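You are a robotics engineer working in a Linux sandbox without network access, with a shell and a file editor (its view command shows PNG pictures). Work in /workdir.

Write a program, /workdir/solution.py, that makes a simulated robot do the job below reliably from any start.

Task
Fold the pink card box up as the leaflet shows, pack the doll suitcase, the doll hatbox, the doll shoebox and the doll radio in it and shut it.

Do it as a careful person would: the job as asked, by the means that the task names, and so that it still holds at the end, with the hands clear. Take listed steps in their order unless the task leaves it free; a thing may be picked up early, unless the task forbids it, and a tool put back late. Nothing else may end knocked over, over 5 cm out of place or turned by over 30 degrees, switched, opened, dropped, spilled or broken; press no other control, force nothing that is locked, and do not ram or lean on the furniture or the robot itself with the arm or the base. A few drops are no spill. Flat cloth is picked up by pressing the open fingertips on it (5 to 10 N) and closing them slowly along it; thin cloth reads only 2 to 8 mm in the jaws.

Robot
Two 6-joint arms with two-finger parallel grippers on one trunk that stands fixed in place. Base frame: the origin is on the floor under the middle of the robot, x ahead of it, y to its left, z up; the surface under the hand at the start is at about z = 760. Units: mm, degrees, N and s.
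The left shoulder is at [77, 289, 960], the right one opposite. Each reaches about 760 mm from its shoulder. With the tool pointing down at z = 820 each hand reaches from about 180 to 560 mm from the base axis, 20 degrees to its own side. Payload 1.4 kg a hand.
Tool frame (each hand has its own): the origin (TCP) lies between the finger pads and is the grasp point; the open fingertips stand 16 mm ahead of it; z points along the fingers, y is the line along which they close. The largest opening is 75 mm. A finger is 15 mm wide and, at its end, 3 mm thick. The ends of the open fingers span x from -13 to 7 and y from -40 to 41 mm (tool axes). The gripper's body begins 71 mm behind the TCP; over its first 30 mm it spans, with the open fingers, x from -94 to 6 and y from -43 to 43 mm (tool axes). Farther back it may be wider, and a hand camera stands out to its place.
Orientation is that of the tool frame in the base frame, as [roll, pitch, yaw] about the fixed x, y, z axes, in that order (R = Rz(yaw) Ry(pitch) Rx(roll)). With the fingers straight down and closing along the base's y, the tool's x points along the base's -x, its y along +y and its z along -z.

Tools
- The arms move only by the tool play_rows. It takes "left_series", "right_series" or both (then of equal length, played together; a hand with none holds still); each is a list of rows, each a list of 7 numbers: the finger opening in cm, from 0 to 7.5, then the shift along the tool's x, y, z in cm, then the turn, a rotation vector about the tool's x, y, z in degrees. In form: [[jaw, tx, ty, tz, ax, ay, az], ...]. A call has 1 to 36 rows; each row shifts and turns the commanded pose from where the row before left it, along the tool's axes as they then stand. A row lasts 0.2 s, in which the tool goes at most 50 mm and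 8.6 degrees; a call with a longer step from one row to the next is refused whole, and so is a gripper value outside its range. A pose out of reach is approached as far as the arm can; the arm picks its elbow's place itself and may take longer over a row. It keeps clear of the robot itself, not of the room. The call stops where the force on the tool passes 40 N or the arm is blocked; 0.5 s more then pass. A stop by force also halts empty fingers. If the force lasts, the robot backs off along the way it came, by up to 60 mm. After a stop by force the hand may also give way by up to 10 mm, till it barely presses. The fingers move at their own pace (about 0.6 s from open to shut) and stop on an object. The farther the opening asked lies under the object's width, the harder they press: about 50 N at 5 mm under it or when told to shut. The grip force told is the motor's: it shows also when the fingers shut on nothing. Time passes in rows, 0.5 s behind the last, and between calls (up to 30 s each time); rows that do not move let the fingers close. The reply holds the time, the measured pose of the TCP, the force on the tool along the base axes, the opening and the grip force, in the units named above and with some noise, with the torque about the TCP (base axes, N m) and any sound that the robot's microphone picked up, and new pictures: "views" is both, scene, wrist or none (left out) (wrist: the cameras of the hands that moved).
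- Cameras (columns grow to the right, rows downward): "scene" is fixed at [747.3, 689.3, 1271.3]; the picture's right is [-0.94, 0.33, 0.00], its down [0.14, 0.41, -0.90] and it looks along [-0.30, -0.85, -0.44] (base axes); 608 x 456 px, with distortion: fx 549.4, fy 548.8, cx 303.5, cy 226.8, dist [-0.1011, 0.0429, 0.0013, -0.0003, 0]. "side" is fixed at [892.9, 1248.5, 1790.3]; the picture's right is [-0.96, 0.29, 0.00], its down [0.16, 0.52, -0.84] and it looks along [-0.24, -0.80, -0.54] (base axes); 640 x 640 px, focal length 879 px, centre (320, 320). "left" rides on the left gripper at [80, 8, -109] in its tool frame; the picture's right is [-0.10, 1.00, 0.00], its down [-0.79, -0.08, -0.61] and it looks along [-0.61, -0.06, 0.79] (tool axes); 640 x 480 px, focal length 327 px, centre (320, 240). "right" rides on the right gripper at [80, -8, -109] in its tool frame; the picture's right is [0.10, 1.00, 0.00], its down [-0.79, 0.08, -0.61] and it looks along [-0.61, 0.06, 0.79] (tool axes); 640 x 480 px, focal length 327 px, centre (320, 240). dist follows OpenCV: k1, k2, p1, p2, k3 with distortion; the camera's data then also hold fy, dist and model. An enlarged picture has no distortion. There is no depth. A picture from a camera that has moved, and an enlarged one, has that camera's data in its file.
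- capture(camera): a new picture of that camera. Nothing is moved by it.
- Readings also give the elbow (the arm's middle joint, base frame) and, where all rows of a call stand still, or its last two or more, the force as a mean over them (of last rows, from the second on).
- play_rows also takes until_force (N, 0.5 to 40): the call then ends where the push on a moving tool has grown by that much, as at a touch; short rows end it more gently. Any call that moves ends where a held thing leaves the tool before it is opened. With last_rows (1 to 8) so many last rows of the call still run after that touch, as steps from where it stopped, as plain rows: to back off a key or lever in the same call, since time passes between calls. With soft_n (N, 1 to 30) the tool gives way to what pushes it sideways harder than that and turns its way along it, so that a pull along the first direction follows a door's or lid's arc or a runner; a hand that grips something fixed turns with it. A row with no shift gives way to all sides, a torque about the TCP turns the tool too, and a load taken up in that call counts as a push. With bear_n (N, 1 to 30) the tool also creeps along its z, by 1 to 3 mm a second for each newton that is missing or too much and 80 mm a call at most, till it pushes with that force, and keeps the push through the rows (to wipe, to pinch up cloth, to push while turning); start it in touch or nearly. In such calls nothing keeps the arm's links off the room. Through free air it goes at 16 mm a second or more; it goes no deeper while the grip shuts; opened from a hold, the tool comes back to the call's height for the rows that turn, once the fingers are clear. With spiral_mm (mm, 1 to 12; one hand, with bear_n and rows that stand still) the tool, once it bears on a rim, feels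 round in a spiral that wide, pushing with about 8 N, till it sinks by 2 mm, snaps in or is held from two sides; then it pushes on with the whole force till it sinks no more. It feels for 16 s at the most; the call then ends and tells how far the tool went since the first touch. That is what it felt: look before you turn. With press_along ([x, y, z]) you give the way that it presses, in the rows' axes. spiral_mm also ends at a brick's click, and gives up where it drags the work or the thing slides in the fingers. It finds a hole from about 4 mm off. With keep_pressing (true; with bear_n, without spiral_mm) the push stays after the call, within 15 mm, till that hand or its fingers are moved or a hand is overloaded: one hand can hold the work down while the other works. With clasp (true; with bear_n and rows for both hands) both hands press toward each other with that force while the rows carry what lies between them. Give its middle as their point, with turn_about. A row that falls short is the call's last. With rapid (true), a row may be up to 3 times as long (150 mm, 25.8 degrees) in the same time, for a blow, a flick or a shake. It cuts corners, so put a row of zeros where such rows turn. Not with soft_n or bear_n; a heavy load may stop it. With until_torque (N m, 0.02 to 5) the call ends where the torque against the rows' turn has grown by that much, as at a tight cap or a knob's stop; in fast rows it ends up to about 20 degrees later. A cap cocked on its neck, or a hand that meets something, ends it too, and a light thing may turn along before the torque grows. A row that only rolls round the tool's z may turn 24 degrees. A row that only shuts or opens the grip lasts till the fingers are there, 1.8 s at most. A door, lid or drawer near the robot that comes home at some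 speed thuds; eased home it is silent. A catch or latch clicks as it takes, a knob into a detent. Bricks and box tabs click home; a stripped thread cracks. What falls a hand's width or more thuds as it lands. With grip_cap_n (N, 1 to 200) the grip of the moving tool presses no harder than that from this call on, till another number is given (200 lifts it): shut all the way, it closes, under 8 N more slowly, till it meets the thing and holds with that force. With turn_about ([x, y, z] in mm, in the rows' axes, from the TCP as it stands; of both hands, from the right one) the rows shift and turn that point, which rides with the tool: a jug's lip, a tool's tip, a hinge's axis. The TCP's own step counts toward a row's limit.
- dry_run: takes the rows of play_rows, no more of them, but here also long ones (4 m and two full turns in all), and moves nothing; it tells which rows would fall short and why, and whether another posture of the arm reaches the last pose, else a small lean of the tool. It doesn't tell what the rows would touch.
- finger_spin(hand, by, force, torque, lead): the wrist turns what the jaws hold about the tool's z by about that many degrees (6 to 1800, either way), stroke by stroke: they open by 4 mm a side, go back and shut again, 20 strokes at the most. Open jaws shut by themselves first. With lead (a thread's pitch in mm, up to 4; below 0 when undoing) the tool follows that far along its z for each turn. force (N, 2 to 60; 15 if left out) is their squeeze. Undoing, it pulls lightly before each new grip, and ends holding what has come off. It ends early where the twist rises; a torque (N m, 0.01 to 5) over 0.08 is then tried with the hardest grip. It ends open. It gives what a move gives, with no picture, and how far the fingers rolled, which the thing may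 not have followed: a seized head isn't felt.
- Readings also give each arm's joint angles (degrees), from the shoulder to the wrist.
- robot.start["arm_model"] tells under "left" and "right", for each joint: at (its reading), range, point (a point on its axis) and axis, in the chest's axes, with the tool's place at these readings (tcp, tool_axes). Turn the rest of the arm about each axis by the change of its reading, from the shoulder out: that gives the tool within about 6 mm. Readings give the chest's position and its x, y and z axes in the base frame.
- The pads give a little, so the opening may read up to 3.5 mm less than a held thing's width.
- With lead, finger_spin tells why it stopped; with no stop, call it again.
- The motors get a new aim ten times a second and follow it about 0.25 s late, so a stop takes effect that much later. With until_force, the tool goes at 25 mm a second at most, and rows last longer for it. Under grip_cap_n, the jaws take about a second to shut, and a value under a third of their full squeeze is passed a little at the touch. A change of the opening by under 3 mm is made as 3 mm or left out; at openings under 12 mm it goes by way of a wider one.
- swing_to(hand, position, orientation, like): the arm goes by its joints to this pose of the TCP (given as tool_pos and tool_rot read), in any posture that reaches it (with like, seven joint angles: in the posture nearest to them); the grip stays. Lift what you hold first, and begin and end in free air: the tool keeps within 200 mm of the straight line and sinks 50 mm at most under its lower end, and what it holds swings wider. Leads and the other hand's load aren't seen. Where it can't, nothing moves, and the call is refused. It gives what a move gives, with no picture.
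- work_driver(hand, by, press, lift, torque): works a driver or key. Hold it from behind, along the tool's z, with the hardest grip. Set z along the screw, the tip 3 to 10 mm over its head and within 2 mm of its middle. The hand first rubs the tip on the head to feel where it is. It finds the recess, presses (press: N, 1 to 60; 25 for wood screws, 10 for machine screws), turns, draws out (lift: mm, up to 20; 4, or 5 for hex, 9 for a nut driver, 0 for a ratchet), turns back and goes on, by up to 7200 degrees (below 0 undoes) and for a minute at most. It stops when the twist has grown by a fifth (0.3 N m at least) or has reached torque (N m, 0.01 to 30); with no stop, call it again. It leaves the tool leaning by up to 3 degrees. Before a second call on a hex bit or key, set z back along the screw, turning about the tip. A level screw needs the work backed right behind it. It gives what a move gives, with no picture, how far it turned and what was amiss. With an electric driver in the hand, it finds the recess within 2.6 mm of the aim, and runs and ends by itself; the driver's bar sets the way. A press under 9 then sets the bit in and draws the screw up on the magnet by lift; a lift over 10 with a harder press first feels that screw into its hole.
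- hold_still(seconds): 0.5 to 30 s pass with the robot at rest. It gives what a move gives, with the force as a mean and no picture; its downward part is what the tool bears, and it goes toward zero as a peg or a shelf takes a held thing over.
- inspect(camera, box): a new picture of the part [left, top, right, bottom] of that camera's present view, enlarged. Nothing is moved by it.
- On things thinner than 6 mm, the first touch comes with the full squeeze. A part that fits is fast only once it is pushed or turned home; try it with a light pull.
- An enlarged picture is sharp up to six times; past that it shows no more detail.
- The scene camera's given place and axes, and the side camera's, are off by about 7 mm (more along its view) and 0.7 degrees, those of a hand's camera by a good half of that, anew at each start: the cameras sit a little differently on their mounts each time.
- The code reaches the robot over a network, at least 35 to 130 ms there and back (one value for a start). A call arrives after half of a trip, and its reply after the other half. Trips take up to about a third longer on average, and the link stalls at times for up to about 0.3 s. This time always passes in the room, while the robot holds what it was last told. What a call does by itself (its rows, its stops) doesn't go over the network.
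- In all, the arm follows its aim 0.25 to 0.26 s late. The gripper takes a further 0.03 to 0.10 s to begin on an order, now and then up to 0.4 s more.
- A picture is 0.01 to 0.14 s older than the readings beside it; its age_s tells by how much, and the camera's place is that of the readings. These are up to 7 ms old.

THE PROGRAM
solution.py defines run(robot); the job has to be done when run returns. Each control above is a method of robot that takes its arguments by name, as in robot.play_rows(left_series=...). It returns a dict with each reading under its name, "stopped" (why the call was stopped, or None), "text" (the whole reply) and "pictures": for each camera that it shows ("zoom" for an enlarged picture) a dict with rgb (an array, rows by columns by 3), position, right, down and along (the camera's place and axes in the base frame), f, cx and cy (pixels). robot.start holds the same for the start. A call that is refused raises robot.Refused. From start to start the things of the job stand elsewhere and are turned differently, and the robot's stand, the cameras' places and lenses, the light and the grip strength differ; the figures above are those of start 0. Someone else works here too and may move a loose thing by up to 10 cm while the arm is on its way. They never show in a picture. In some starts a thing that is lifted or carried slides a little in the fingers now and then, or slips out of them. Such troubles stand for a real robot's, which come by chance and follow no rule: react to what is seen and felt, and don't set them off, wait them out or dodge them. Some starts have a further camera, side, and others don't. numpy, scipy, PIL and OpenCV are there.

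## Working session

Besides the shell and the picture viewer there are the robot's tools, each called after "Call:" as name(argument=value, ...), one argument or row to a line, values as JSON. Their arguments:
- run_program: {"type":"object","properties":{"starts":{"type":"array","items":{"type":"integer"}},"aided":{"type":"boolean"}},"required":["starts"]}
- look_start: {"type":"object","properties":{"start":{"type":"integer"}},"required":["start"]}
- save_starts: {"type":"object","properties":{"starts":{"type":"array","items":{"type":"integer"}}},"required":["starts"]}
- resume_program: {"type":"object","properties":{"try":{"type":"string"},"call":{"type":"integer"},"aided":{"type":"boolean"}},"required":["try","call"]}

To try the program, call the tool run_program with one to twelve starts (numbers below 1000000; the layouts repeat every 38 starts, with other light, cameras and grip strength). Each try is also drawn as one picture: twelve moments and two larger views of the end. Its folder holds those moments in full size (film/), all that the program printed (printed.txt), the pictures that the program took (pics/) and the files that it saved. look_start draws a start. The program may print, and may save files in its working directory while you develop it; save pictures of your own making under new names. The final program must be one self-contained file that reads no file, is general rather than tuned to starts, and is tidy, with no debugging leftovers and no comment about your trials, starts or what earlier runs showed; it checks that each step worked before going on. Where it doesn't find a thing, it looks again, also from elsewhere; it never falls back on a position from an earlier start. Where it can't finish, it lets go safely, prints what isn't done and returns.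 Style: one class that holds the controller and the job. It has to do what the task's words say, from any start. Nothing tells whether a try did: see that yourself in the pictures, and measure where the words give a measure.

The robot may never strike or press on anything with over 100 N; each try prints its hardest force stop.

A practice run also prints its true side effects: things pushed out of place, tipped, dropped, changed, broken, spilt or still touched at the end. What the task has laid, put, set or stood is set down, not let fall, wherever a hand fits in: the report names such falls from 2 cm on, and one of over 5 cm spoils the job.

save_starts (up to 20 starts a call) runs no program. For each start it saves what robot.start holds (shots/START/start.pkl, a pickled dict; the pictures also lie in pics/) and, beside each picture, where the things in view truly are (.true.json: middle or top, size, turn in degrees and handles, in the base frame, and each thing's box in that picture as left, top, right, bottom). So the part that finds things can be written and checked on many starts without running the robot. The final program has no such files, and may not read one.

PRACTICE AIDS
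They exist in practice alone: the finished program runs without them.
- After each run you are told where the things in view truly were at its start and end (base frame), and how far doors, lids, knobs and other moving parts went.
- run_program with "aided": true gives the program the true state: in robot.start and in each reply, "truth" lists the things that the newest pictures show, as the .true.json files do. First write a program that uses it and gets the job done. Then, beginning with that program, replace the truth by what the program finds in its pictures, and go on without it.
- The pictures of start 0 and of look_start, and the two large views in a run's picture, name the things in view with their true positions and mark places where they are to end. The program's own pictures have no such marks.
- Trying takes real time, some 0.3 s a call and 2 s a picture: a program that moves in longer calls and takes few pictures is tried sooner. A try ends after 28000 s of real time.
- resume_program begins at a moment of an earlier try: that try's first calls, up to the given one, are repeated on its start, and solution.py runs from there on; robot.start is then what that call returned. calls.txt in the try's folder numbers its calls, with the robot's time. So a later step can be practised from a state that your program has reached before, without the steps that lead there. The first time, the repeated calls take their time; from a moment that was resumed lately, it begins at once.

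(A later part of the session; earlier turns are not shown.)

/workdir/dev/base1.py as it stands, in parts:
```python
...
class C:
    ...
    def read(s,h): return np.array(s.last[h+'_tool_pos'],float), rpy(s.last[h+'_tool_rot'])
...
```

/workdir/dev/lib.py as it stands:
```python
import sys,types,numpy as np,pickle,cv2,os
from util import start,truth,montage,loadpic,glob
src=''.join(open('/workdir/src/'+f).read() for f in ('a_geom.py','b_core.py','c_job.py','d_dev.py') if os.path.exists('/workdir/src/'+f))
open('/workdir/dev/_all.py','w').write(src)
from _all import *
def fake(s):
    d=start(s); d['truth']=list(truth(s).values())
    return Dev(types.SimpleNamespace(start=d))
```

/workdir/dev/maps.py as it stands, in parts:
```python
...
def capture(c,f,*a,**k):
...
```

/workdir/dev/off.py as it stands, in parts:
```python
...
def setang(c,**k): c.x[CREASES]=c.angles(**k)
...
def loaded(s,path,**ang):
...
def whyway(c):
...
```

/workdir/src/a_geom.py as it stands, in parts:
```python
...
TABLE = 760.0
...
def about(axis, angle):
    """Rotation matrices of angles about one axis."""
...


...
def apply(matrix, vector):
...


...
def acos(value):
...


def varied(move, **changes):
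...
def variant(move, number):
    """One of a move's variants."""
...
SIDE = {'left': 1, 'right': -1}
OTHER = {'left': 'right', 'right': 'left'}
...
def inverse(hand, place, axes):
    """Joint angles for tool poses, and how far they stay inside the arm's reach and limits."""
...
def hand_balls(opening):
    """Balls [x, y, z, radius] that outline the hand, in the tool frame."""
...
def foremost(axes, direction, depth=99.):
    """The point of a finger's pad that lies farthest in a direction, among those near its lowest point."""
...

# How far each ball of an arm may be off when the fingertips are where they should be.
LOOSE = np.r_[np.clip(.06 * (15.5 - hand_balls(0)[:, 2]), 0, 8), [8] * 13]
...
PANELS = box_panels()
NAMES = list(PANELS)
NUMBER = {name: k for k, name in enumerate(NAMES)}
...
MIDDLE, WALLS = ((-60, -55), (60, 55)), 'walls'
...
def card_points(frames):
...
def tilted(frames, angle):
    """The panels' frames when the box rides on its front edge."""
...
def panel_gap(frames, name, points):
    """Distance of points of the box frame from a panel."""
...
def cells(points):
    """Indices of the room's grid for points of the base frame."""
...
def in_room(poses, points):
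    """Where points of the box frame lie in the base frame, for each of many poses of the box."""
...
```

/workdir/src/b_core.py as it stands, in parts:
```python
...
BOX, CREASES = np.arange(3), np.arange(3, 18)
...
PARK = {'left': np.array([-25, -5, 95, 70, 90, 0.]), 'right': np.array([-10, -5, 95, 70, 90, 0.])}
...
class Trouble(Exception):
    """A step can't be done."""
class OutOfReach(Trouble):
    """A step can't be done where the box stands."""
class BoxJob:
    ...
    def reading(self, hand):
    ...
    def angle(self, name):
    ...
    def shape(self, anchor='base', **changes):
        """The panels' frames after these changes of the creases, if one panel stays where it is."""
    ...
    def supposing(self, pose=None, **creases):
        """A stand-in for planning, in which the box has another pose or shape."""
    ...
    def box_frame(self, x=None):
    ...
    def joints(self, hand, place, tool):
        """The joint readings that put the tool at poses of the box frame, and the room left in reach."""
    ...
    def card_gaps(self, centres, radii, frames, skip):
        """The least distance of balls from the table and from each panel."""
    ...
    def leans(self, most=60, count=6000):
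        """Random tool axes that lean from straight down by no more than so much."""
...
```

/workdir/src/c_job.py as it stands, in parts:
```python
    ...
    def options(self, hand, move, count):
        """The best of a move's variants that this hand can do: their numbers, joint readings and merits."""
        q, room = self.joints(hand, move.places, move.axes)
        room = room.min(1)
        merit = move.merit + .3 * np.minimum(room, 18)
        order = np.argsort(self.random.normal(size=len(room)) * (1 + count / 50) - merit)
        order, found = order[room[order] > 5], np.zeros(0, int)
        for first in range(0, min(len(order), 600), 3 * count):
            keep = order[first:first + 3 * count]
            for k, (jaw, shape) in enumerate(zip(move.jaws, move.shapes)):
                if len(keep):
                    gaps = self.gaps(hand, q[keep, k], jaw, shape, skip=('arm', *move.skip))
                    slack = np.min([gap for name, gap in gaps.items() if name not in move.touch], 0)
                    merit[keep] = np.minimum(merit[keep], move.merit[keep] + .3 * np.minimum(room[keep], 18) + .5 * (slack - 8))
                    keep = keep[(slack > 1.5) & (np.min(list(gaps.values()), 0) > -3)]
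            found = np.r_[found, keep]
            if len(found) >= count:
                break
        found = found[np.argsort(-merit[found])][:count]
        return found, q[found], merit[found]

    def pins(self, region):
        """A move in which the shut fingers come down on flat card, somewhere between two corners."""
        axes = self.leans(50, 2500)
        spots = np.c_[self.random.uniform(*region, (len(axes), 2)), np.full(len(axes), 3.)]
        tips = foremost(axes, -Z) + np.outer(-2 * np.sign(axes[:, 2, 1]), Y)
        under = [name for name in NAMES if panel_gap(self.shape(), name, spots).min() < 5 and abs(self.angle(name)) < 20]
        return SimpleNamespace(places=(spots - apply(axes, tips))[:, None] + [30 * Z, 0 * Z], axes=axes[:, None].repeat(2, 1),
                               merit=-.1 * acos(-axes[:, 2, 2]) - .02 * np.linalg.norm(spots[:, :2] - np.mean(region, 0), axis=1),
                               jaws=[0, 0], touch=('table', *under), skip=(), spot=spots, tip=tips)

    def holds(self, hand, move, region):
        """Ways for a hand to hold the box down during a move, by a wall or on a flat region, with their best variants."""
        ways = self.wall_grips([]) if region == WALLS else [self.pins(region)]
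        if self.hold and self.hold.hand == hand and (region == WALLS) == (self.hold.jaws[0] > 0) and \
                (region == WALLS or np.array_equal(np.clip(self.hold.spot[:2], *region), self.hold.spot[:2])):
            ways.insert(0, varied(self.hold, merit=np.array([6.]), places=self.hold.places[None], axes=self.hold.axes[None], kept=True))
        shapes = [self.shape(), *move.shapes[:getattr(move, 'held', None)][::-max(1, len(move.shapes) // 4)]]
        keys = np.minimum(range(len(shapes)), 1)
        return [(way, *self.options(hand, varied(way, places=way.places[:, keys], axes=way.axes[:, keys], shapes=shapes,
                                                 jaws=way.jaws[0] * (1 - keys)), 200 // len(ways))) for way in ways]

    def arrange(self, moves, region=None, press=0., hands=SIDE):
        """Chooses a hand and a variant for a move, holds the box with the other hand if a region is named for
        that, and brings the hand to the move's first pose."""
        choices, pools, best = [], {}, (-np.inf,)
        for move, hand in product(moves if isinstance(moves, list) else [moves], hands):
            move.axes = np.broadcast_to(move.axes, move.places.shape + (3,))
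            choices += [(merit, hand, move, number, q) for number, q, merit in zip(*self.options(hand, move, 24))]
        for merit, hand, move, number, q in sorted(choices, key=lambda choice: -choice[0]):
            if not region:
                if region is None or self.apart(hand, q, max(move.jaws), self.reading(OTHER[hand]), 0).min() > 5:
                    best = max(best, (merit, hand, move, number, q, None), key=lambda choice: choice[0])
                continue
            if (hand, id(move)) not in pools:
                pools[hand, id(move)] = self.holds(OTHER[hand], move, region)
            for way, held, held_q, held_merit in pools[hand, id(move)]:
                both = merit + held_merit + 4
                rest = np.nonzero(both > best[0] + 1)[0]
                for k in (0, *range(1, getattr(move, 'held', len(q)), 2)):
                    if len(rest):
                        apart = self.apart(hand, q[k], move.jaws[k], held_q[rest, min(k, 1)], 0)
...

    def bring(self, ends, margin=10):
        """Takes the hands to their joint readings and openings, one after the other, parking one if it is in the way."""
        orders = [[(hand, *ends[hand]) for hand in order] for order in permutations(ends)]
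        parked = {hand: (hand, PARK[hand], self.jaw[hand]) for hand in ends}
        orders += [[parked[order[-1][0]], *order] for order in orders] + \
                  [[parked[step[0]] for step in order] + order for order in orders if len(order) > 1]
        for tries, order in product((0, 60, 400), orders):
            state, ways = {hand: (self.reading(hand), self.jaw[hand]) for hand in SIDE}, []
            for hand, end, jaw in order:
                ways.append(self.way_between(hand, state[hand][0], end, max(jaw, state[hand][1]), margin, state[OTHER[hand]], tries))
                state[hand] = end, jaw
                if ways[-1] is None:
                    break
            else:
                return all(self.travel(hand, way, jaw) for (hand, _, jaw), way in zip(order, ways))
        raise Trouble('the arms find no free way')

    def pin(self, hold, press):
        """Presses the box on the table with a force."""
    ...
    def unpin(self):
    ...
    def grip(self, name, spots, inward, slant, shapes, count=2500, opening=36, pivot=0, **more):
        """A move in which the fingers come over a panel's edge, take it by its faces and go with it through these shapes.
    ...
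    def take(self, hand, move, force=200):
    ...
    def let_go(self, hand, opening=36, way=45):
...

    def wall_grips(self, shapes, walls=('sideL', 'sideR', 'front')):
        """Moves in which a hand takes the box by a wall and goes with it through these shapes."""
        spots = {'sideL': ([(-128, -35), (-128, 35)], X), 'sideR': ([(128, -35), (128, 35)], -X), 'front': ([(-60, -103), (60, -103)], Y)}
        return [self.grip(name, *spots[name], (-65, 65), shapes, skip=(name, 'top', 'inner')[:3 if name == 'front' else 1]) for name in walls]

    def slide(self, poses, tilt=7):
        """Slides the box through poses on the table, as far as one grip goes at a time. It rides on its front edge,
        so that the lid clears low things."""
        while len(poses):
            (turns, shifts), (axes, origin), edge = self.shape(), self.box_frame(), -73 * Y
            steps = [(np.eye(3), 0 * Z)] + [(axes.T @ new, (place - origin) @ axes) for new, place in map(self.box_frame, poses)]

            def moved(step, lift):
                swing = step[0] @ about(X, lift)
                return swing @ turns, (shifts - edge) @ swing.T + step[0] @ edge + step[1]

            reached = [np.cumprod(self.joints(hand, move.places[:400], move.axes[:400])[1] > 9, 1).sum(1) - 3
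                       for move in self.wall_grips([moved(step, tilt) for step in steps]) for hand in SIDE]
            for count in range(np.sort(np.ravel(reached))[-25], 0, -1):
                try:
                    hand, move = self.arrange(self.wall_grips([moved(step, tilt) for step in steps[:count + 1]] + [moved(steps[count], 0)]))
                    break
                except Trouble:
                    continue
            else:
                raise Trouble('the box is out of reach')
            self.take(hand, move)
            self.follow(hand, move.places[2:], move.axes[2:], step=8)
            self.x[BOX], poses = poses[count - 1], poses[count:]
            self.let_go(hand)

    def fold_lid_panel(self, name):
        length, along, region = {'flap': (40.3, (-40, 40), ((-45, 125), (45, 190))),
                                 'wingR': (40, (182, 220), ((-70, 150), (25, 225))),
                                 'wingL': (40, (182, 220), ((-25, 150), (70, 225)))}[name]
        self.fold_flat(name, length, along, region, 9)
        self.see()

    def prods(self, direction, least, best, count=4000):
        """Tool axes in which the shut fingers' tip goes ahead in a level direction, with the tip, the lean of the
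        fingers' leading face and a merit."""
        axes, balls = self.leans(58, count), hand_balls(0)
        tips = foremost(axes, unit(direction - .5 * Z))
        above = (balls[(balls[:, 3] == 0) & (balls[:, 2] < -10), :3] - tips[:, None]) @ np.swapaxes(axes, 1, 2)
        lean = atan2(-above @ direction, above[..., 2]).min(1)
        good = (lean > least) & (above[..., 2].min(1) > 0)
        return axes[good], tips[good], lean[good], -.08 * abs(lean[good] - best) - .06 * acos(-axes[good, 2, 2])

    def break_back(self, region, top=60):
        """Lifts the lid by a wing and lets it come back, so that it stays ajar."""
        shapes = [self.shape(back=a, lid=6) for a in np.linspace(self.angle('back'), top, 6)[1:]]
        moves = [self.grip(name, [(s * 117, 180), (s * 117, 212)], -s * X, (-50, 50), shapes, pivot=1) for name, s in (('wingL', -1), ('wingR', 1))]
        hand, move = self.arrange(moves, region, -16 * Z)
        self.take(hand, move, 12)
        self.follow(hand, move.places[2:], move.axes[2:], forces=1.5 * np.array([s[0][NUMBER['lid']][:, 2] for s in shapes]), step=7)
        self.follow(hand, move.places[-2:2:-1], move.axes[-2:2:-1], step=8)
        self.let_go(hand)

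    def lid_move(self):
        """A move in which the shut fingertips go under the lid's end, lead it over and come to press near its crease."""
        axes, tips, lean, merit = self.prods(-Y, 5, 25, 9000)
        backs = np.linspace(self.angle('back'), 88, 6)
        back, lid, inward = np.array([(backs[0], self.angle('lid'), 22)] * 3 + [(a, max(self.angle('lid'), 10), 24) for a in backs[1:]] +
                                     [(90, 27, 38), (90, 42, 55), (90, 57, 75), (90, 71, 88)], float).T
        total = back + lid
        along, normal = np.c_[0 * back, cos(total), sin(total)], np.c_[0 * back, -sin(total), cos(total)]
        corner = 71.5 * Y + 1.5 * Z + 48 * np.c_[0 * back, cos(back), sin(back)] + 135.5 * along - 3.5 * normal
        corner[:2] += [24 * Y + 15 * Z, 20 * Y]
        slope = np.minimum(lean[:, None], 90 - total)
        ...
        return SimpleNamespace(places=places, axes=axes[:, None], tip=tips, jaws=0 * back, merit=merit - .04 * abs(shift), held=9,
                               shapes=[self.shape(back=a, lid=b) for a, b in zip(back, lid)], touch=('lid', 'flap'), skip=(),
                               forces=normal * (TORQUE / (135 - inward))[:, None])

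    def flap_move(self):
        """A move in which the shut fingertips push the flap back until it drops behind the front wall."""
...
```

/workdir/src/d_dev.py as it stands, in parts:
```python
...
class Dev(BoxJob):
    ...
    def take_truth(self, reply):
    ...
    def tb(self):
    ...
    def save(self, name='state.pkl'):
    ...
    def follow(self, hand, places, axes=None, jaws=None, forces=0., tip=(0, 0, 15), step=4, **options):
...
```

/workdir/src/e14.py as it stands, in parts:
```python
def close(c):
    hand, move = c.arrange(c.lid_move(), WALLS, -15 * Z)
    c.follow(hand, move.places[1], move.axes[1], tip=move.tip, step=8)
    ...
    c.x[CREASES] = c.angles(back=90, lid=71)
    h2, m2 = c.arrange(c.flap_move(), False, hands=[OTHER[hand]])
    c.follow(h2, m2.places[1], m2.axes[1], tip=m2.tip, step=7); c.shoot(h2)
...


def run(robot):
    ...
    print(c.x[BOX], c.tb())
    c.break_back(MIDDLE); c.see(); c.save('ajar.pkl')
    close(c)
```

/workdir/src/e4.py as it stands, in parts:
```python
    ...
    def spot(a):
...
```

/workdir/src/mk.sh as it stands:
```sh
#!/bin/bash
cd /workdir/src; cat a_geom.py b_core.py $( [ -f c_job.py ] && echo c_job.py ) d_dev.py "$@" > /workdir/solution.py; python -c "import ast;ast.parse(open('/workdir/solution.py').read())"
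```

View /workdir/m1.png

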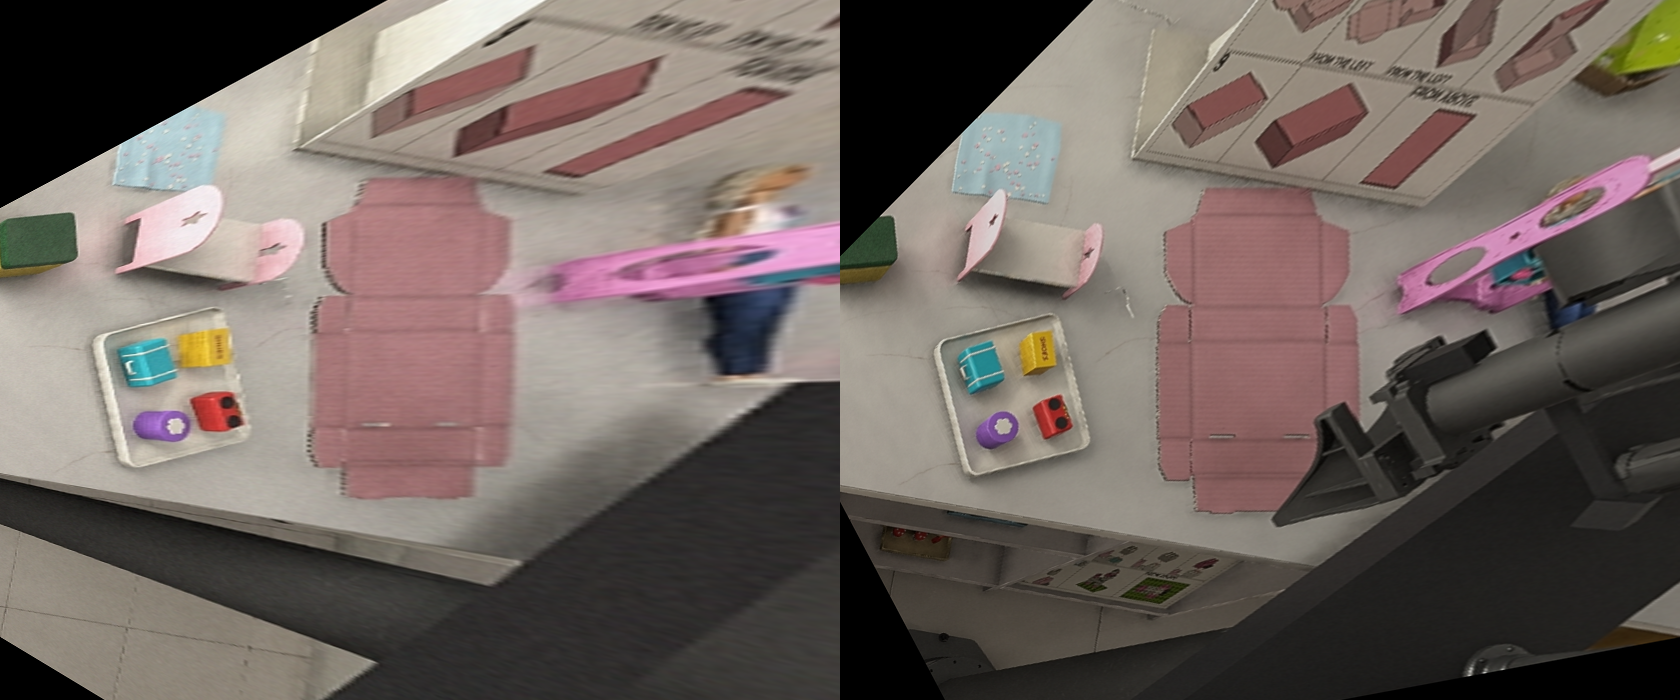

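```bash
cd /workdir/src; python - <<'EOF'
s=open('c_job.py').read()
# ---- choose / arrange
a=s.index("    def pins(self, region):"); b=s.index("    def bring(self, ends")
s=s[:a]+'''    def pins(self, region):
        """A move in which the shut fingers come down on flat card, somewhere between two corners."""
        axes = self.leans(50, 2500)
        spots = np.c_[self.random.uniform(*region, (len(axes), 2)), np.full(len(axes), 3.)]
        tips = foremost(axes, -Z) + np.outer(-2 * np.sign(axes[:, 2, 1]), Y)
        under = [name for name in NAMES if panel_gap(self.shape(), name, spots).min() < 5 and abs(self.angle(name)) < 20]
        return SimpleNamespace(places=(spots - apply(axes, tips))[:, None] + [30 * Z, 0 * Z], axes=axes[:, None].repeat(2, 1),
                               merit=-.1 * acos(-axes[:, 2, 2]) - .02 * np.linalg.norm(spots[:, :2] - np.mean(region, 0), axis=1),
                               jaws=[0, 0], touch=('table', *under), skip=(), spot=spots, tip=tips)

    def holds(self, move):
        """Ways to hold the box down during a move: by a wall, or on a flat region, as the move asks."""
        shapes = [self.shape(), *move.shapes[:getattr(move, 'held', None)][::-max(1, len(move.shapes) // 4)]]
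        keys = np.minimum(range(len(shapes)), 1)
        ways = self.wall_grips([]) if move.region == WALLS else [self.pins(move.region)]
        if self.hold and (move.region == WALLS) == (self.hold.jaws[0] > 0) and \\
                (move.region == WALLS or np.array_equal(np.clip(self.hold.spot[:2], *move.region), self.hold.spot[:2])):
            ways.insert(0, varied(self.hold, merit=np.array([6.]), places=self.hold.places[None], axes=self.hold.axes[None], kept=True))
        return [varied(way, places=way.places[:, keys], axes=way.axes[:, keys], shapes=shapes, jaws=way.jaws[0] * (1 - keys)) for way in ways]

    def choose(self, moves, busy=None):
        """The best hand and variant among some moves, its joint readings, and the other hand's hold if one is needed.
        A busy hand stays where it is."""
        choices, pools, best = [], {}, (-np.inf,)
        for move in moves:
            move.axes = np.broadcast_to(move.axes, move.places.shape + (3,))
            for hand in sorted(set(getattr(move, 'hands', SIDE)) - {busy}):
                choices += [(merit, hand, move, number, q) for number, q, merit in zip(*self.options(hand, move, 24))]
        for merit, hand, move, number, q in sorted(choices, key=lambda choice: -choice[0]):
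            if not hasattr(move, 'region'):
                if not busy or self.apart(hand, q, max(move.jaws), self.reading(busy), 0).min() > 5:
                    return hand, variant(move, number), q, None
                continue
            other = OTHER[hand]
            if (other, id(move)) not in pools:
                ways = [way for way in self.holds(move) if getattr(way, 'hand', other) == other]
                pools[other, id(move)] = [(way, *self.options(other, way, 200 // len(ways))) for way in ways]
            for way, held, held_q, held_merit in pools[other, id(move)]:
                both = merit + held_merit + 4
                rest = np.nonzero(both > best[0] + 1)[0]
                for k in (0, *range(1, getattr(move, 'held', len(q)), 2)):
                    if len(rest):
                        apart = self.apart(hand, q[k], move.jaws[k], held_q[rest, min(k, 1)], 0)
                        both[rest] = np.minimum(both[rest], merit + held_merit[rest] + .2 * apart)
                        rest = rest[(apart > 5) & (both[rest] > best[0])]
                if len(rest):
                    hold = self.hold if hasattr(way, 'kept') else varied(variant(way, held[rest[both[rest].argmax()]]), hand=other)
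                    best = both[rest].max(), hand, variant(move, number), q, hold
        if len(best) == 1:
            raise OutOfReach('no pose of the arms reaches the place')
        return best[1:]

    def arrange(self, moves, busy=None):
        """Chooses a hand and a variant among some moves, holds the box with the other hand if the move asks for
        that, and brings the hand to the move's first pose."""
        hand, move, q, hold = self.choose(moves, busy)
        ends = {hand: (q[0], move.jaws[0])}
        if hold is None or hold is not self.hold:
            self.unpin()
            if hold:
                ends[hold.hand] = self.joints(hold.hand, hold.places[0], hold.axes[0])[0], hold.jaws[0]
            elif not busy and self.apart(hand, q, 75, self.reading(OTHER[hand]), 75).min() < 25:
                ends[OTHER[hand]] = PARK[OTHER[hand]], self.jaw[OTHER[hand]]
        self.bring(ends)
        if hold:
            self.pin(hold, move.press)
        return hand, move

'''+s[b:]
a=s.index("    def slide(self, poses"); b=s.index("    def fold_lid_panel")
s=s[:a]+s[s.index("    def break_back"):]
a=s.index("    def wall_grips"); b=s.index("    def break_back")
s=s[:a]+s[b:]
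s+='''
    # ------------------------------------------------------------ making room

    def wall_grips(self, shapes):
        """Moves in which a hand takes the box by a wall that stands, and goes with it through these shapes."""
        walls = [('sideL', [(-128, -35), (-128, 35)], X, ()), ('sideR', [(128, -35), (128, 35)], -X, ()),
                 ('front', [(-60, -106), (60, -106)], Y, ('top', 'inner'))]
        return [self.grip(name, spots, inward, (-65, 65), shapes, skip=(name, *more))
                for name, spots, inward, more in walls if self.angle(name) > 70]

    def within_reach(self, poses, moves, count=90):
        """For each hand and pose of the box, roughly how many variants of these moves it can do."""
        found = {hand: np.zeros(len(poses)) for hand in SIDE}
        for move in moves:
            keep, axes = self.random.permutation(len(move.merit))[:8 * count], np.broadcast_to(move.axes, move.places.shape + (3,))
            keys = np.unique(np.linspace(1, len(move.jaws) - 1, 4).round().astype(int))
            for k in keys:
                balls = hand_balls(round(move.jaws[k]))
                centres = move.places[keep, k, None] + balls[:, :3] @ np.swapaxes(axes[keep, k], 1, 2)
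                gaps = self.card_gaps(centres, balls[:, 3] + LOOSE[:len(balls)], move.shapes[k], move.skip)
                keep = keep[np.min([gap + 4.5 * (name in move.touch) for name, gap in gaps.items()], 0) > 1.5]
            places, axes = move.places[keep[:count]], axes[keep[:count]]
            for hand in getattr(move, 'hands', SIDE):
                pose, number = np.indices((len(poses), len(places))).reshape(2, -1)
                for k in keys:
                    turns = about(Z, poses[:, 2])[pose]
                    place, tool = apply(turns, places[number, k]) + np.c_[poses[pose, :2], 0 * pose + TABLE], turns @ axes[number, k]
                    good = inverse(hand, place, tool)[1] > 9
                    for *centre, radius in BULK:
                        good[good] = self.field[cells(place[good] + tool[good] @ centre)] > radius
                    pose, number = pose[good], number[good]
                found[hand] += np.bincount(pose, np.exp(.25 * move.merit[keep[number]]), len(poses))
        return found

    def chances(self, poses, moves):
        """For each pose of the box, a rough chance that the arms can do one of these moves."""
        def chance(count):
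            return count / (count + 1.5)

        moving = self.within_reach(poses, moves)
        if not hasattr(moves[0], 'region'):
            return chance(moving['left'] + moving['right'])
        holding = self.within_reach(poses, self.holds(moves[0]), 50)
        return np.max([chance(moving[hand]) * chance(holding[OTHER[hand]]) for hand in SIDE], 0)

    def tilt(self):
        """With its front wall up, the box is slid on its front edge, so that the lid clears low things."""
        return 7 * (self.angle('front') > 70)

    def ways(self):
        """A lattice of poses of the box, what it costs to slide it to each, and each one's room."""
        points, lifted = card_points(self.shape()), card_points(tilted(self.shape(), self.tilt()))
        middle = (points.max(0) + points.min(0)) / 2 * [1, 1, 0]
        steps = np.stack(np.meshgrid(np.arange(-16, 17) * 18., np.arange(-16, 17) * 18., np.arange(36) * 10., indexing='ij'), -1)
        poses = (self.x[BOX] + steps).reshape(-1, 3)
        poses[:, :2] += (about(Z, self.x[2]) @ middle - about(Z, poses[:, 2]) @ middle)[:, :2]
        origin = np.ravel_multi_index((16, 16, 0), steps.shape[:3])
        room, near = np.full(len(poses), -1.), np.arange(len(poses))
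        for every in (23, 5, 1):
            gap = self.field[cells(in_room(poses[near], lifted[::every]))].min(1)
            near, gap = near[(gap > 0) | (near == origin)], gap[(gap > 0) | (near == origin)]
        feet = in_room(poses[near], np.c_[PANELS['base'][3] * .8, np.zeros(4)])
        room[near] = np.minimum(gap, self.table[cells(feet[..., :2])].min(1))
        grips = sum(self.within_reach(poses[near], self.wall_grips([]), 40).values())
        toll = np.full(len(poses), np.inf)
        toll[near] = (np.maximum(22 - room[near], 0) / 5) ** 3 + 12 / (grips + .01)
        toll, cost = toll.reshape(steps.shape[:3]), np.full(steps.shape[:3], np.inf)
        cost.flat[origin], strides = 0, np.linalg.norm(np.indices((3, 3, 3)) - 1, axis=0)
        for _ in range(45):
            cost = np.minimum(cost, ndimage.grey_erosion(cost, structure=-strides, mode='wrap') + toll)
        return poses, cost

    def make_room(self, groups):
        """Slides the box to a pose in which a step of the first group can be done, and as many later steps as may be."""
        self.unpin()
        poses, cost = self.ways()
        near = np.nonzero((cost.ravel() < 900) & (cost.ravel() > 0))[0]
        points = in_room(poses[near], card_points(self.shape()))
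        room = np.minimum(self.field[cells(points)].min(1), self.table[cells(points[..., :2])].min(1) + 15)
        merit, chance, job = np.minimum(room, 30) / 15 - cost.flat[near] / 60, np.minimum(room / 8, 1), self.supposing()
        for group in groups:
            keep = np.argsort(-merit - 6 * chance)[:1200]
            near, merit, chance = near[keep], merit[keep], chance[keep]
            if chance.max(initial=0) < .05:
                break
            for rank, row in enumerate(-np.sort([-job.chances(poses[near], step.moves(job)) for step in group], 0)):
                chance = chance * row
                merit = merit + chance + (np.log(chance + 1e-9) if group is groups[0] and rank == 0 else 0)
            job = job.supposing(**{name: angle for step in group for name, angle in step.after.items()})
        for _ in range(min(8, len(near))):
            best = near[merit.argmax()]
            job = self.supposing(poses[best])
            if any(job.can(step) for step in groups[0]):
                return self.slide(poses[self.way_back(cost, best)])
            merit -= 3 * np.exp(-(((poses[near] - poses[best]) / [40, 40, 15]) ** 2).sum(1))
        raise Trouble('the box has no place where the arms reach it')

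    def can(self, step):
        try:
            return bool(self.choose(step.moves(self)))
        except OutOfReach:
            return False

    @staticmethod
    def way_back(cost, node):
        """The lattice's poses on the cheapest way to one of them."""
        way, moves = [node], np.indices((3, 3, 3)).reshape(3, -1) - 1
        while cost.flat[way[0]] > 0:
            around = np.ravel_multi_index(np.array(np.unravel_index(way[0], cost.shape))[:, None] + moves, cost.shape, mode='wrap')
            way.insert(0, around[np.where(around == way[0], np.inf, cost.flat[around] + np.linalg.norm(moves, axis=0)).argmin()])
        return way[1:]

    def slide(self, poses):
        """Slides the box through poses on the table, as far as one grip goes at a time."""
        while len(poses):
            (axes, origin), frames = self.box_frame(), self.shape()
            steps = [(np.eye(3), 0 * Z)] + [(axes.T @ new, (place - origin) @ axes) for new, place in map(self.box_frame, poses)]

            def grips(count):
                shapes = [(step, tilted(frames, self.tilt())) for step in steps[:count + 1]] + [(steps[count], frames)]
                return self.wall_grips([(swing @ turns, shifts @ swing.T + shift) for (swing, shift), (turns, shifts) in shapes])

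            reached = [np.cumprod(self.joints(hand, move.places[:500], move.axes[:500])[1] > 9, 1).sum(1) - 3
                       for move in grips(len(poses)) for hand in SIDE]
            for count in range(np.clip(np.sort(np.ravel(reached))[-15], 1, len(poses)), 0, -1):
                try:
                    hand, move = self.arrange(grips(count))
                    break
                except OutOfReach:
                    continue
            else:
                raise Trouble('no hand can slide the box on')
            self.take(hand, move)
            self.follow(hand, move.places[2:], move.axes[2:], step=8)
            self.x[BOX], poses = poses[count - 1], poses[count:]
            self.let_go(hand)
            self.slid()
'''
a=s.index("    def break_back"); b=s.index("    def lid_move")
s=s[:a]+'''    def back_moves(self, top=60):
        """Moves that lift the lid by a wing."""
        shapes = [self.shape(back=a, lid=6) for a in np.linspace(self.angle('back'), top, 6)[1:]]
        return [self.grip(name, [(s * 117, 168), (s * 117, 205)], -s * X, (-50, 50), shapes, pivot=1, region=MIDDLE, press=-16 * Z)
                for name, s in (('wingL', -1), ('wingR', 1))]

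    def break_back(self, hand, move):
        """Lifts the lid and lets it come back, so that it stays ajar."""
        self.take(hand, move, 12)
        self.follow(hand, move.places[2:], move.axes[2:], forces=[1.7 * turns[NUMBER['lid']][:, 2] for turns, _ in move.shapes[2:]], step=7)
        self.follow(hand, move.places[-2:2:-1], move.axes[-2:2:-1], step=8)
        self.let_go(hand)

'''+s[b:]
s=s.replace("touch=('lid', 'flap'), skip=(),","touch=('lid', 'flap'), skip=(), region=WALLS, press=-15 * Z,")
open('c_job.py','w').write(s)
s=open('a_geom.py').read()
s=s.replace("# How far each ball","# The largest parts of a hand, for rough checks: [x, y, z, radius].\nBULK = np.array([[-44, 0, -90, 55], [90, 0, -117, 37], [-44, 0, -170, 50], [-40, 0, -35, 20]])\n# How far each ball")
open('a_geom.py','w').write(s)
s=open('d_dev.py').read()
s+='''
    def slid(self):
        if hasattr(self.robot, 'capture'):
            self.take_truth(self.robot.capture(camera='side')); self.calls += 1
            print('   slid: est', self.x[BOX], 'true', self.tb()); self.tb0 = self.tb(); self.x[BOX] = self.tb() + [-.6, 2.5, 0]

    def slide(self, poses):
        print('   slide from', self.x[BOX], 'to', poses[-1], 'in', len(poses)); super().slide(poses)
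'''
open('d_dev.py','w').write(s)
s=open('e14.py').read()
s=s.replace("c.arrange(c.lid_move(), WALLS, -15 * Z)","c.arrange([c.lid_move()])").replace("c.arrange(c.flap_move(), False, hands=[OTHER[hand]])","c.arrange([c.flap_move()], hand)")
s=s.replace("    c.break_back(MIDDLE);","""    S = lambda f, **after: [SimpleNamespace(moves=f, after=after)]
    c.make_room([S(lambda j: j.back_moves(), back=21), S(lambda j: [j.lid_move()], back=90, lid=71), S(lambda j: [j.flap_move()])]); c.save('placed.pkl')
    c.break_back(*c.arrange(c.back_moves()));""")
open('e14.py','w').write(s)
EOF
cat > ../dev/t41.py <<'EOF'
from off import *
import time
c=loaded(25,'/workdir/runs/050_start25/state.pkl'); whyway(c)
S = lambda f, **after: [SimpleNamespace(moves=f, after=after)]
t=time.time()
c.make_room([S(lambda j: j.back_moves(), back=21), S(lambda j: [j.lid_move()], back=90, lid=71), S(lambda j: [j.flap_move()])])
print(time.time()-t)
c.break_back(*c.arrange(c.back_moves())); setang(c,back=21,lid=1)
hand, move = c.arrange([c.lid_move()])
print(np.c_[move.places+apply(move.axes,move.tip),move.forces])
c.follow(hand, move.places[1:9], move.axes[1]); c.unpin(); c.follow(hand, move.places[9:])
setang(c,back=90,lid=71)
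h2, m2 = c.arrange([c.flap_move()], hand)
EOF
cd ../dev; python t41.py | cut -c1-250
```

```text
Traceback (most recent call last):
  File "/workdir/dev/t41.py", line 6, in <module>
    c.make_room([S(lambda j: j.back_moves(), back=21), S(lambda j: [j.lid_move()], back=90, lid=71), S(lambda j: [j.flap_move()])])
    ~~~~~~~~~~~^^^^^^^^^^^^^^^^^^^^^^^^^^^^^^^^^^^^^^^^^^^^^^^^^^^^^^^^^^^^^^^^^^^^^^^^^^^^^^^^^^^^^^^^^^^^^^^^^^^^^^^^^^^^^^^^^^^^
  File "/workdir/dev/_all.py", line 1308, in make_room
    for rank, row in enumerate(-np.sort([-job.chances(poses[near], step.moves(job)) for step in group], 0)):
                                                                   ~~~~~~~~~~^^^^^
  File "/workdir/dev/t41.py", line 6, in <lambda>
    c.make_room([S(lambda j: j.back_moves(), back=21), S(lambda j: [j.lid_move()], back=90, lid=71), S(lambda j: [j.flap_move()])])
                                                                    ~~~~~~~~~~^^
  File "/workdir/dev/_all.py", line 1201, in lid_move
    axes, tips, lean, merit = self.prods(-Y, 5, 25, 9000)
                              ^^^^^^^^^^
AttributeError: 'Dev' object has no attribute 'prods'. Did you mean: 'rows'?
```

```bash
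cd /workdir/src; python - <<'EOF'
o=open('../dev/c_job_old5.py').read(); p=o[o.index("    def prods("):o.index("    def break_back")]
s=open('c_job.py').read(); s=s.replace("    def back_moves(",p+"    def back_moves("); open('c_job.py','w').write(s)
EOF
cd ../dev; python t41.py | cut -c1-250
```

```text
   slide from [ 530.4 -215.5   49. ] to [346.1 -58.8 209. ] in 16
   arranged right q [ 1.4 40.  93.9 39.1 99.2 41. ] lean 14 at [-95.6   0.1  33. ] hold None 0s
3.428975820541382
   arranged right q [  19.4   51.1   76.4   51.3   88.3 -100. ] lean 3 at [-90.6 186.3  26.5] hold (array([10.8, -6.4, 18.7]), 28) 0sTraceback (most recent call last):
  File "/workdir/dev/t41.py", line 9, in <module>
    hand, move = c.arrange([c.lid_move()])
                 ~~~~~~~~~^^^^^^^^^^^^^^^^
  File "/workdir/dev/_all.py", line 1498, in arrange
    t = time.time(); r = super().arrange(move, *a, **k); h, m = r
                         ~~~~~~~~~~~~~~~^^^^^^^^^^^^^^^
  File "/workdir/dev/_all.py", line 945, in arrange
    hand, move, q, hold = self.choose(moves, busy)
                          ~~~~~~~~~~~^^^^^^^^^^^^^
  File "/workdir/dev/_all.py", line 939, in choose
    raise OutOfReach('no pose of the arms reaches the place')
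_all.OutOfReach: no pose of the arms reaches the place
```

```bash
cd /workdir/dev; sed -i 's/^hand, move = c.arrange(\[c.lid_move()\])/why(c); hand, move = c.arrange([c.lid_move()])/' t41.py; python t41.py 2>&1| cut -c1-250 | head -30
```

```text
   slide from [ 530.4 -215.5   49. ] to [346.1 -58.8 209. ] in 16
   arranged right q [ 1.4 40.  93.9 39.1 99.2 41. ] lean 14 at [-95.6   0.1  33. ] hold None 0s
3.289585828781128
   arranged right q [  19.4   51.1   76.4   51.3   88.3 -100. ] lean 3 at [-90.6 186.3  26.5] hold (array([10.8, -6.4, 18.7]), 28) 0s
  opt left 0 reach 0 / 886 best []
     room per key [-258. -253. -233. -206. -180. -148. -112.  -77.  -41.  -25.  -22.  -24.]
  opt right 24 reach 265 / 886 best [3.2]
  opt left 0 reach 609 / 2500 best []
     key 1 {'lid': (21.9, 0.18), 'flap': (-3.0, 0.0), 'wingL': (-2.8, 0.0)}
  opt left 0 reach 683 / 2500 best []
     key 0 {'room': (53.2, 0.48)}
     key 1 {'lid': (27.2, 0.13), 'flap': (5.7, 0.02), 'wingR': (10.8, 0.03), 'room': (32.7, 0.3)}
     key 2 {'room': (32.7, 0.3)}
     key 3 {'room': (32.7, 0.3)}
  opt left 0 reach 1871 / 2500 best []
     key 1 {'lid': (30.8, 0.4), 'flap': (23.6, 0.38), 'earR': (73.1, 0.32)}
     key 2 {'earR': (73.1, 0.32)}
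     key 3 {'earR': (73.1, 0.32)}
Traceback (most recent call last):
  File "/workdir/dev/t41.py", line 9, in <module>
    why(c); hand, move = c.arrange([c.lid_move()])
                         ~~~~~~~~~^^^^^^^^^^^^^^^^
  File "/workdir/dev/_all.py", line 1498, in arrange
    t = time.time(); r = super().arrange(move, *a, **k); h, m = r
                         ~~~~~~~~~~~~~~~^^^^^^^^^^^^^^^
  File "/workdir/dev/_all.py", line 945, in arrange
    hand, move, q, hold = self.choose(moves, busy)
                          ~~~~~~~~~~~^^^^^^^^^^^^^
  File "/workdir/dev/_all.py", line 939, in choose
    raise OutOfReach('no pose of the arms reaches the place')
```

```bash
cd /workdir/src; sed -i "s/Y, ('top', 'inner'))\]/Y, ('top', 'inner', 'earL', 'earR'))]/; s/range(0, min(len(order), 600), 3 \* count)/range(0, min(len(order), 1500), 4 * count)/; s/order\[first:first + 3 \* count\]/order[first:first + 4 * count]/" c_job.py; cd ../dev;  python t41.py 2>&1| cut -c1-250 | head -40
```

```text
   slide from [ 530.4 -215.5   49. ] to [346.1 -58.8 209. ] in 16
   arranged right q [ 1.4 40.  93.9 39.1 99.2 41. ] lean 14 at [-95.6   0.1  33. ] hold None 0s
3.4982869625091553
   arranged right q [  19.4   51.1   76.4   51.3   88.3 -100. ] lean 3 at [-90.6 186.3  26.5] hold (array([10.8, -6.4, 18.7]), 28) 1s
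  opt left 0 reach 0 / 886 best []
     room per key [-258. -253. -233. -206. -180. -148. -112.  -77.  -41.  -25.  -22.  -24.]
  opt right 24 reach 265 / 886 best [3.2]
  opt left 0 reach 609 / 2500 best []
     key 1 {'lid': (21.9, 0.18), 'flap': (-3.0, 0.0), 'wingL': (-2.8, 0.0)}
  opt left 0 reach 683 / 2500 best []
     key 0 {'room': (53.2, 0.48)}
     key 1 {'lid': (27.2, 0.13), 'flap': (5.7, 0.02), 'wingR': (10.8, 0.03), 'room': (32.7, 0.3)}
     key 2 {'room': (32.7, 0.3)}
     key 3 {'room': (32.7, 0.3)}
  opt left 11 reach 1871 / 2500 best [1.]
     key 1 {'lid': (30.8, 0.4), 'flap': (23.6, 0.38)}
   arranged right q [-10.9  52.6  71.1  65.2  71.3  49.7] lean 18 at [  1.6 267.5  58. ] hold (array([-59.1, -71.9,  36. ]), 17) 1s
[[  0.1 260.6  60.2   0.   -0.6   1.6]
 [  0.1 256.6  45.2   0.   -0.6   1.6]
 [  0.1 236.6  45.2   0.   -0.6   1.6]
 [  0.1 203.2  98.    0.   -1.2   1.2]
 [  0.1 171.7 127.    0.   -1.4   0.9]
 [  0.1 134.4 147.8   0.   -1.6   0.6]
 [  0.1  98.2 158.5   0.   -1.7   0.2]
 [  0.1  61.1 160.4   0.   -1.7  -0.2]
 [  0.1  30.4 138.    0.   -1.7  -0.9]
 [  0.1  20.2 111.7   0.   -1.8  -1.6]
 [  0.1  22.7  85.4   0.   -1.7  -2.7]
 [  0.1  27.7  68.3   0.   -1.3  -3.8]]
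  opt left 24 reach 313 / 657 best [3.1]
   arranged left q [ 38.2  15.  129.   11.9  79.9  78.6] lean 25 at [ -2.9 -87.5  74.9] hold None 0s
```

```bash
cd /workdir/src; ./mk.sh e14.py
```

```text
(no output)
```

Call:
resume_program(
  try="050_start25",
  call=225,
  aided=true,
)

```text
start 25: the program crashed; ended at 793 s after 62 calls; force stops 0; side effects: gift front is still touched; gift inner is still touched; gift flap is still touched; gift back is still touched; gift lid is still touched; picture: runs/052_start25/film.png
truly, at the start (base frame, mm): pink card box middle [397.0, -119.0, 761.0], turned -125.0 degrees; doll suitcase middle [655.0, 205.0, 773.0], turned 163.0 degrees; pink card box inside top [399.0, -120.0, 763.0], turned -125.0 degrees; doll hatbox middle [569.0, 235.0, 773.0], turned 159.0 degrees; doll shoebox middle [624.0, 125.0, 773.0], turned 152.0 degrees; doll radio middle [539.0, 158.0, 772.0], turned 165.0 degrees; pink card box inner wall middle [275.0, -32.0, 761.0], turned to 0.0 degrees (shut 90.0, open 0.0); pink card box wall top middle [297.0, -48.0, 761.0], turned to -0.0 degrees (shut 90.0, open 0.0); pink card box front wall middle [319.0, -64.0, 761.0], turned to -0.0 degrees (shut 90.0, open 0.0); pink card box right front ear middle [248.0, -161.0, 761.0], turned to -0.0 degrees (shut 90.0, open 0.0); pink card box right side middle [328.0, -217.0, 761.0], turned to 0.0 degrees (shut 90.0, open 0.0); pink card box left front ear middle [387.0, 36.0, 761.0], turned to -0.0 degrees (shut 90.0, open 0.0); pink card box left side middle [467.0, -20.0, 761.0], turned to 0.0 degrees (shut 90.0, open 0.0); pink card box back wall middle [476.0, -174.0, 761.0], turned to -0.0 degrees (shut 90.0,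 open 0.0); pink card box right back ear middle [406.0, -272.0, 761.0], turned to 0.0 degrees (shut 90.0, open 0.0); small white tray middle [597.0, 180.0, 765.0], turned 159.0 degrees
truly, at the end (base frame, mm): pink card box middle [247.0, 41.0, 762.0], turned -100.0 degrees; doll suitcase middle [655.0, 205.0, 773.0], turned 163.0 degrees; pink card box inside top [249.0, 41.0, 763.0], turned -100.0 degrees; doll hatbox middle [569.0, 235.0, 773.0], turned 159.0 degrees; doll shoebox middle [624.0, 125.0, 773.0], turned 152.0 degrees; doll radio middle [539.0, 158.0, 772.0], turned 165.0 degrees; pink card box right back ear middle [293.0, -39.0, 786.0], turned to 111.3 degrees (shut 90.0, open 0.0); pink card box wall top middle [180.0, 53.0, 810.0], turned to 86.6 degrees (shut 90.0, open 0.0); pink card box right lid wing middle [258.0, -53.0, 867.0], turned to 94.5 degrees (shut 90.0, open 0.0); pink card box inner wall middle [183.0, 52.0, 786.0], turned to 94.0 degrees (shut 90.0, open 0.0); pink card box front wall middle [177.0, 53.0, 786.0], turned to 90.4 degrees (shut 90.0, open 0.0); pink card box left side middle [264.0, 136.0, 786.0], turned to 91.5 degrees (shut 90.0, open 0.0); pink card box back wall middle [317.0, 29.0, 786.0], turned to 91.3 degrees (shut 90.0, open 0.0); pink card box right side middle [231.0, -54.0, 786.0], turned to 90.1 degrees (shut 90.0, open 0.0); pink card box lid middle [291.0, 34.0, 871.0], turned to 21.4 degrees (shut 90.0, open 0.0); pink card box left lid wing middle [289.0, 126.0, 867.0], turned to 93.0 degrees (shut 90.0, open 0.0)
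truly, parts that move: pink card box inner wall turns from 90 (shut) to 0 (open) degrees: 0 at the start, 0 to 94 on the way, 94 at the end; pink card box wall top turns from 90 (shut) to 0 (open) degrees: -0 at the start, -0 to 95 on the way, 86.6 at the end; pink card box front wall turns from 90 (shut) to 0 (open) degrees: -0 at the start, -0 to 90.6 on the way, 90.4 at the end; pink card box right front ear turns from 90 (shut) to 0 (open) degrees: -0 at the start, -0 to -0 on the way, -0 at the end; pink card box right side turns from 90 (shut) to 0 (open) degrees: 0 at the start, 0 to 90.2 on the way, 90.1 at the end; pink card box left front ear turns from 90 (shut) to 0 (open) degrees: -0 at the start, -0 to -0 on the way, -0 at the end; pink card box left side turns from 90 (shut) to 0 (open) degrees: 0 at the start, 0 to 91.6 on the way, 91.5 at the end; pink card box back wall turns from 90 (shut) to 0 (open) degrees: -0 at the start, -0.9 to 91.3 on the way, 91.3 at the end
1.1] F [-0.4  2.4  0.8] w 0.0 front=90 back=91 lid=24  t=762/223
   now 
saved up.pkl at call 265
   now front=89 top=89 lid=14
268 r close tip [  7.7  34.6 104.7] err [ 4.4 14.4 -7. ] F [-0.3  4.9  0.8] w 0.0 front=90 lid=30 flap=100 box [ 286.   -4. -170.] t=769/244
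   now flap=101
270 r close tip [16.4 53.2 72.5] err [ 12.5  30.4 -12.9] F [0.1 7.  4.2] w 0.0 lid=36 flap=124 rearR=94 box [ 272.   16. -180.] t=772/253
   now 
272 r close tip [16.2 70.  48.6] err [ 10.8  41.7 -19.7] F [-0.8  8.3  7.6] w 0.0 lid=18 rearR=97 rearL=97 box [270.  28. 173.] t=774/259
   now 
274 r close tip [11.  80.3 41.8] err [  4.4  51.5 -26.4] F [-0.3 12.5  7.2] w 0.0 lid=21 box [269.  31. 170.] t=775/264
   now 
saved down.pkl at call 275
   arranged left q [ 17.2  15.2 129.9  36.3  67.7  90.2] lean 20 at [ -3.6 -91.2  73.4] hold None 14s
277 l close tip [  56.6 -109.3   51.5] err [ 58.5 -29.3  -9.5] F [ 9.6 -7.8 10.4] w 10.1 top=94 inner=86 rearR=99 box [ 266.   70. -116.] t=781/286
279 l close tip [ 54.8 -99.2  50.7] err [ 56.6 -33.2 -10.3] F [ 9.9 -9.8  7.7] w 10.3 rearR=103 box [ 267.   62. -116.] t=783/291
280 l close tip [ 55.6 -97.1  50.4] err [ 57.5 -36.1 -10.6] F [  9.2 -12.8   8.3] w 10.3 rearR=105 box [ 266.   60. -115.] t=784/295
   now 
282 l close tip [-23.1 -83.5  42.4] err [-30.7 -12.5 -18.6] F [-11.4  -2.    1.6] w 9.0 top=87 inner=93 rearR=111 box [ 253.   47. -105.] t=789/314
   now 
284 l close tip [-43.3 -74.8  38.4] err [-51.   -1.9 -22.6] F [-20.5  -3.5  10.4] w 9.0  box [ 250.   43. -102.] t=792/322
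   now 
   !! 287 ["left hand out of reach, approached as far as the arm can: row 4 (row 4: the arm would meet the robot's body; short by 5.0 mm and 0.0 degrees)"]
287 l close tip [-47.1 -75.6  38.1] err [0. 0. 0.] F [-14.5   3.3   8.5] w 8.8  box [ 247.   41. -100.] t=793/329
saved fail.pkl at call 287
Traceback (most recent call last):
  File "solution.py", line 1547, in run
    close(c)
    ~~~~~^^^
  File "solution.py", line 1530, in close
    c.follow(h2, m2.places[1], tip=m2.tip); c.see(); c.shoot(h2)
    ~~~~~~~~^^^^^^^^^^^^^^^^^^^^^^^^^^^^^^
  File "solution.py", line 1494, in follow
    if not r: self.save('fail.pkl'); raise Trouble('stopped')
                                     ^^^^^^^^^^^^^^^^^^^^^^^^
<run_path>.Trouble: stopped
```

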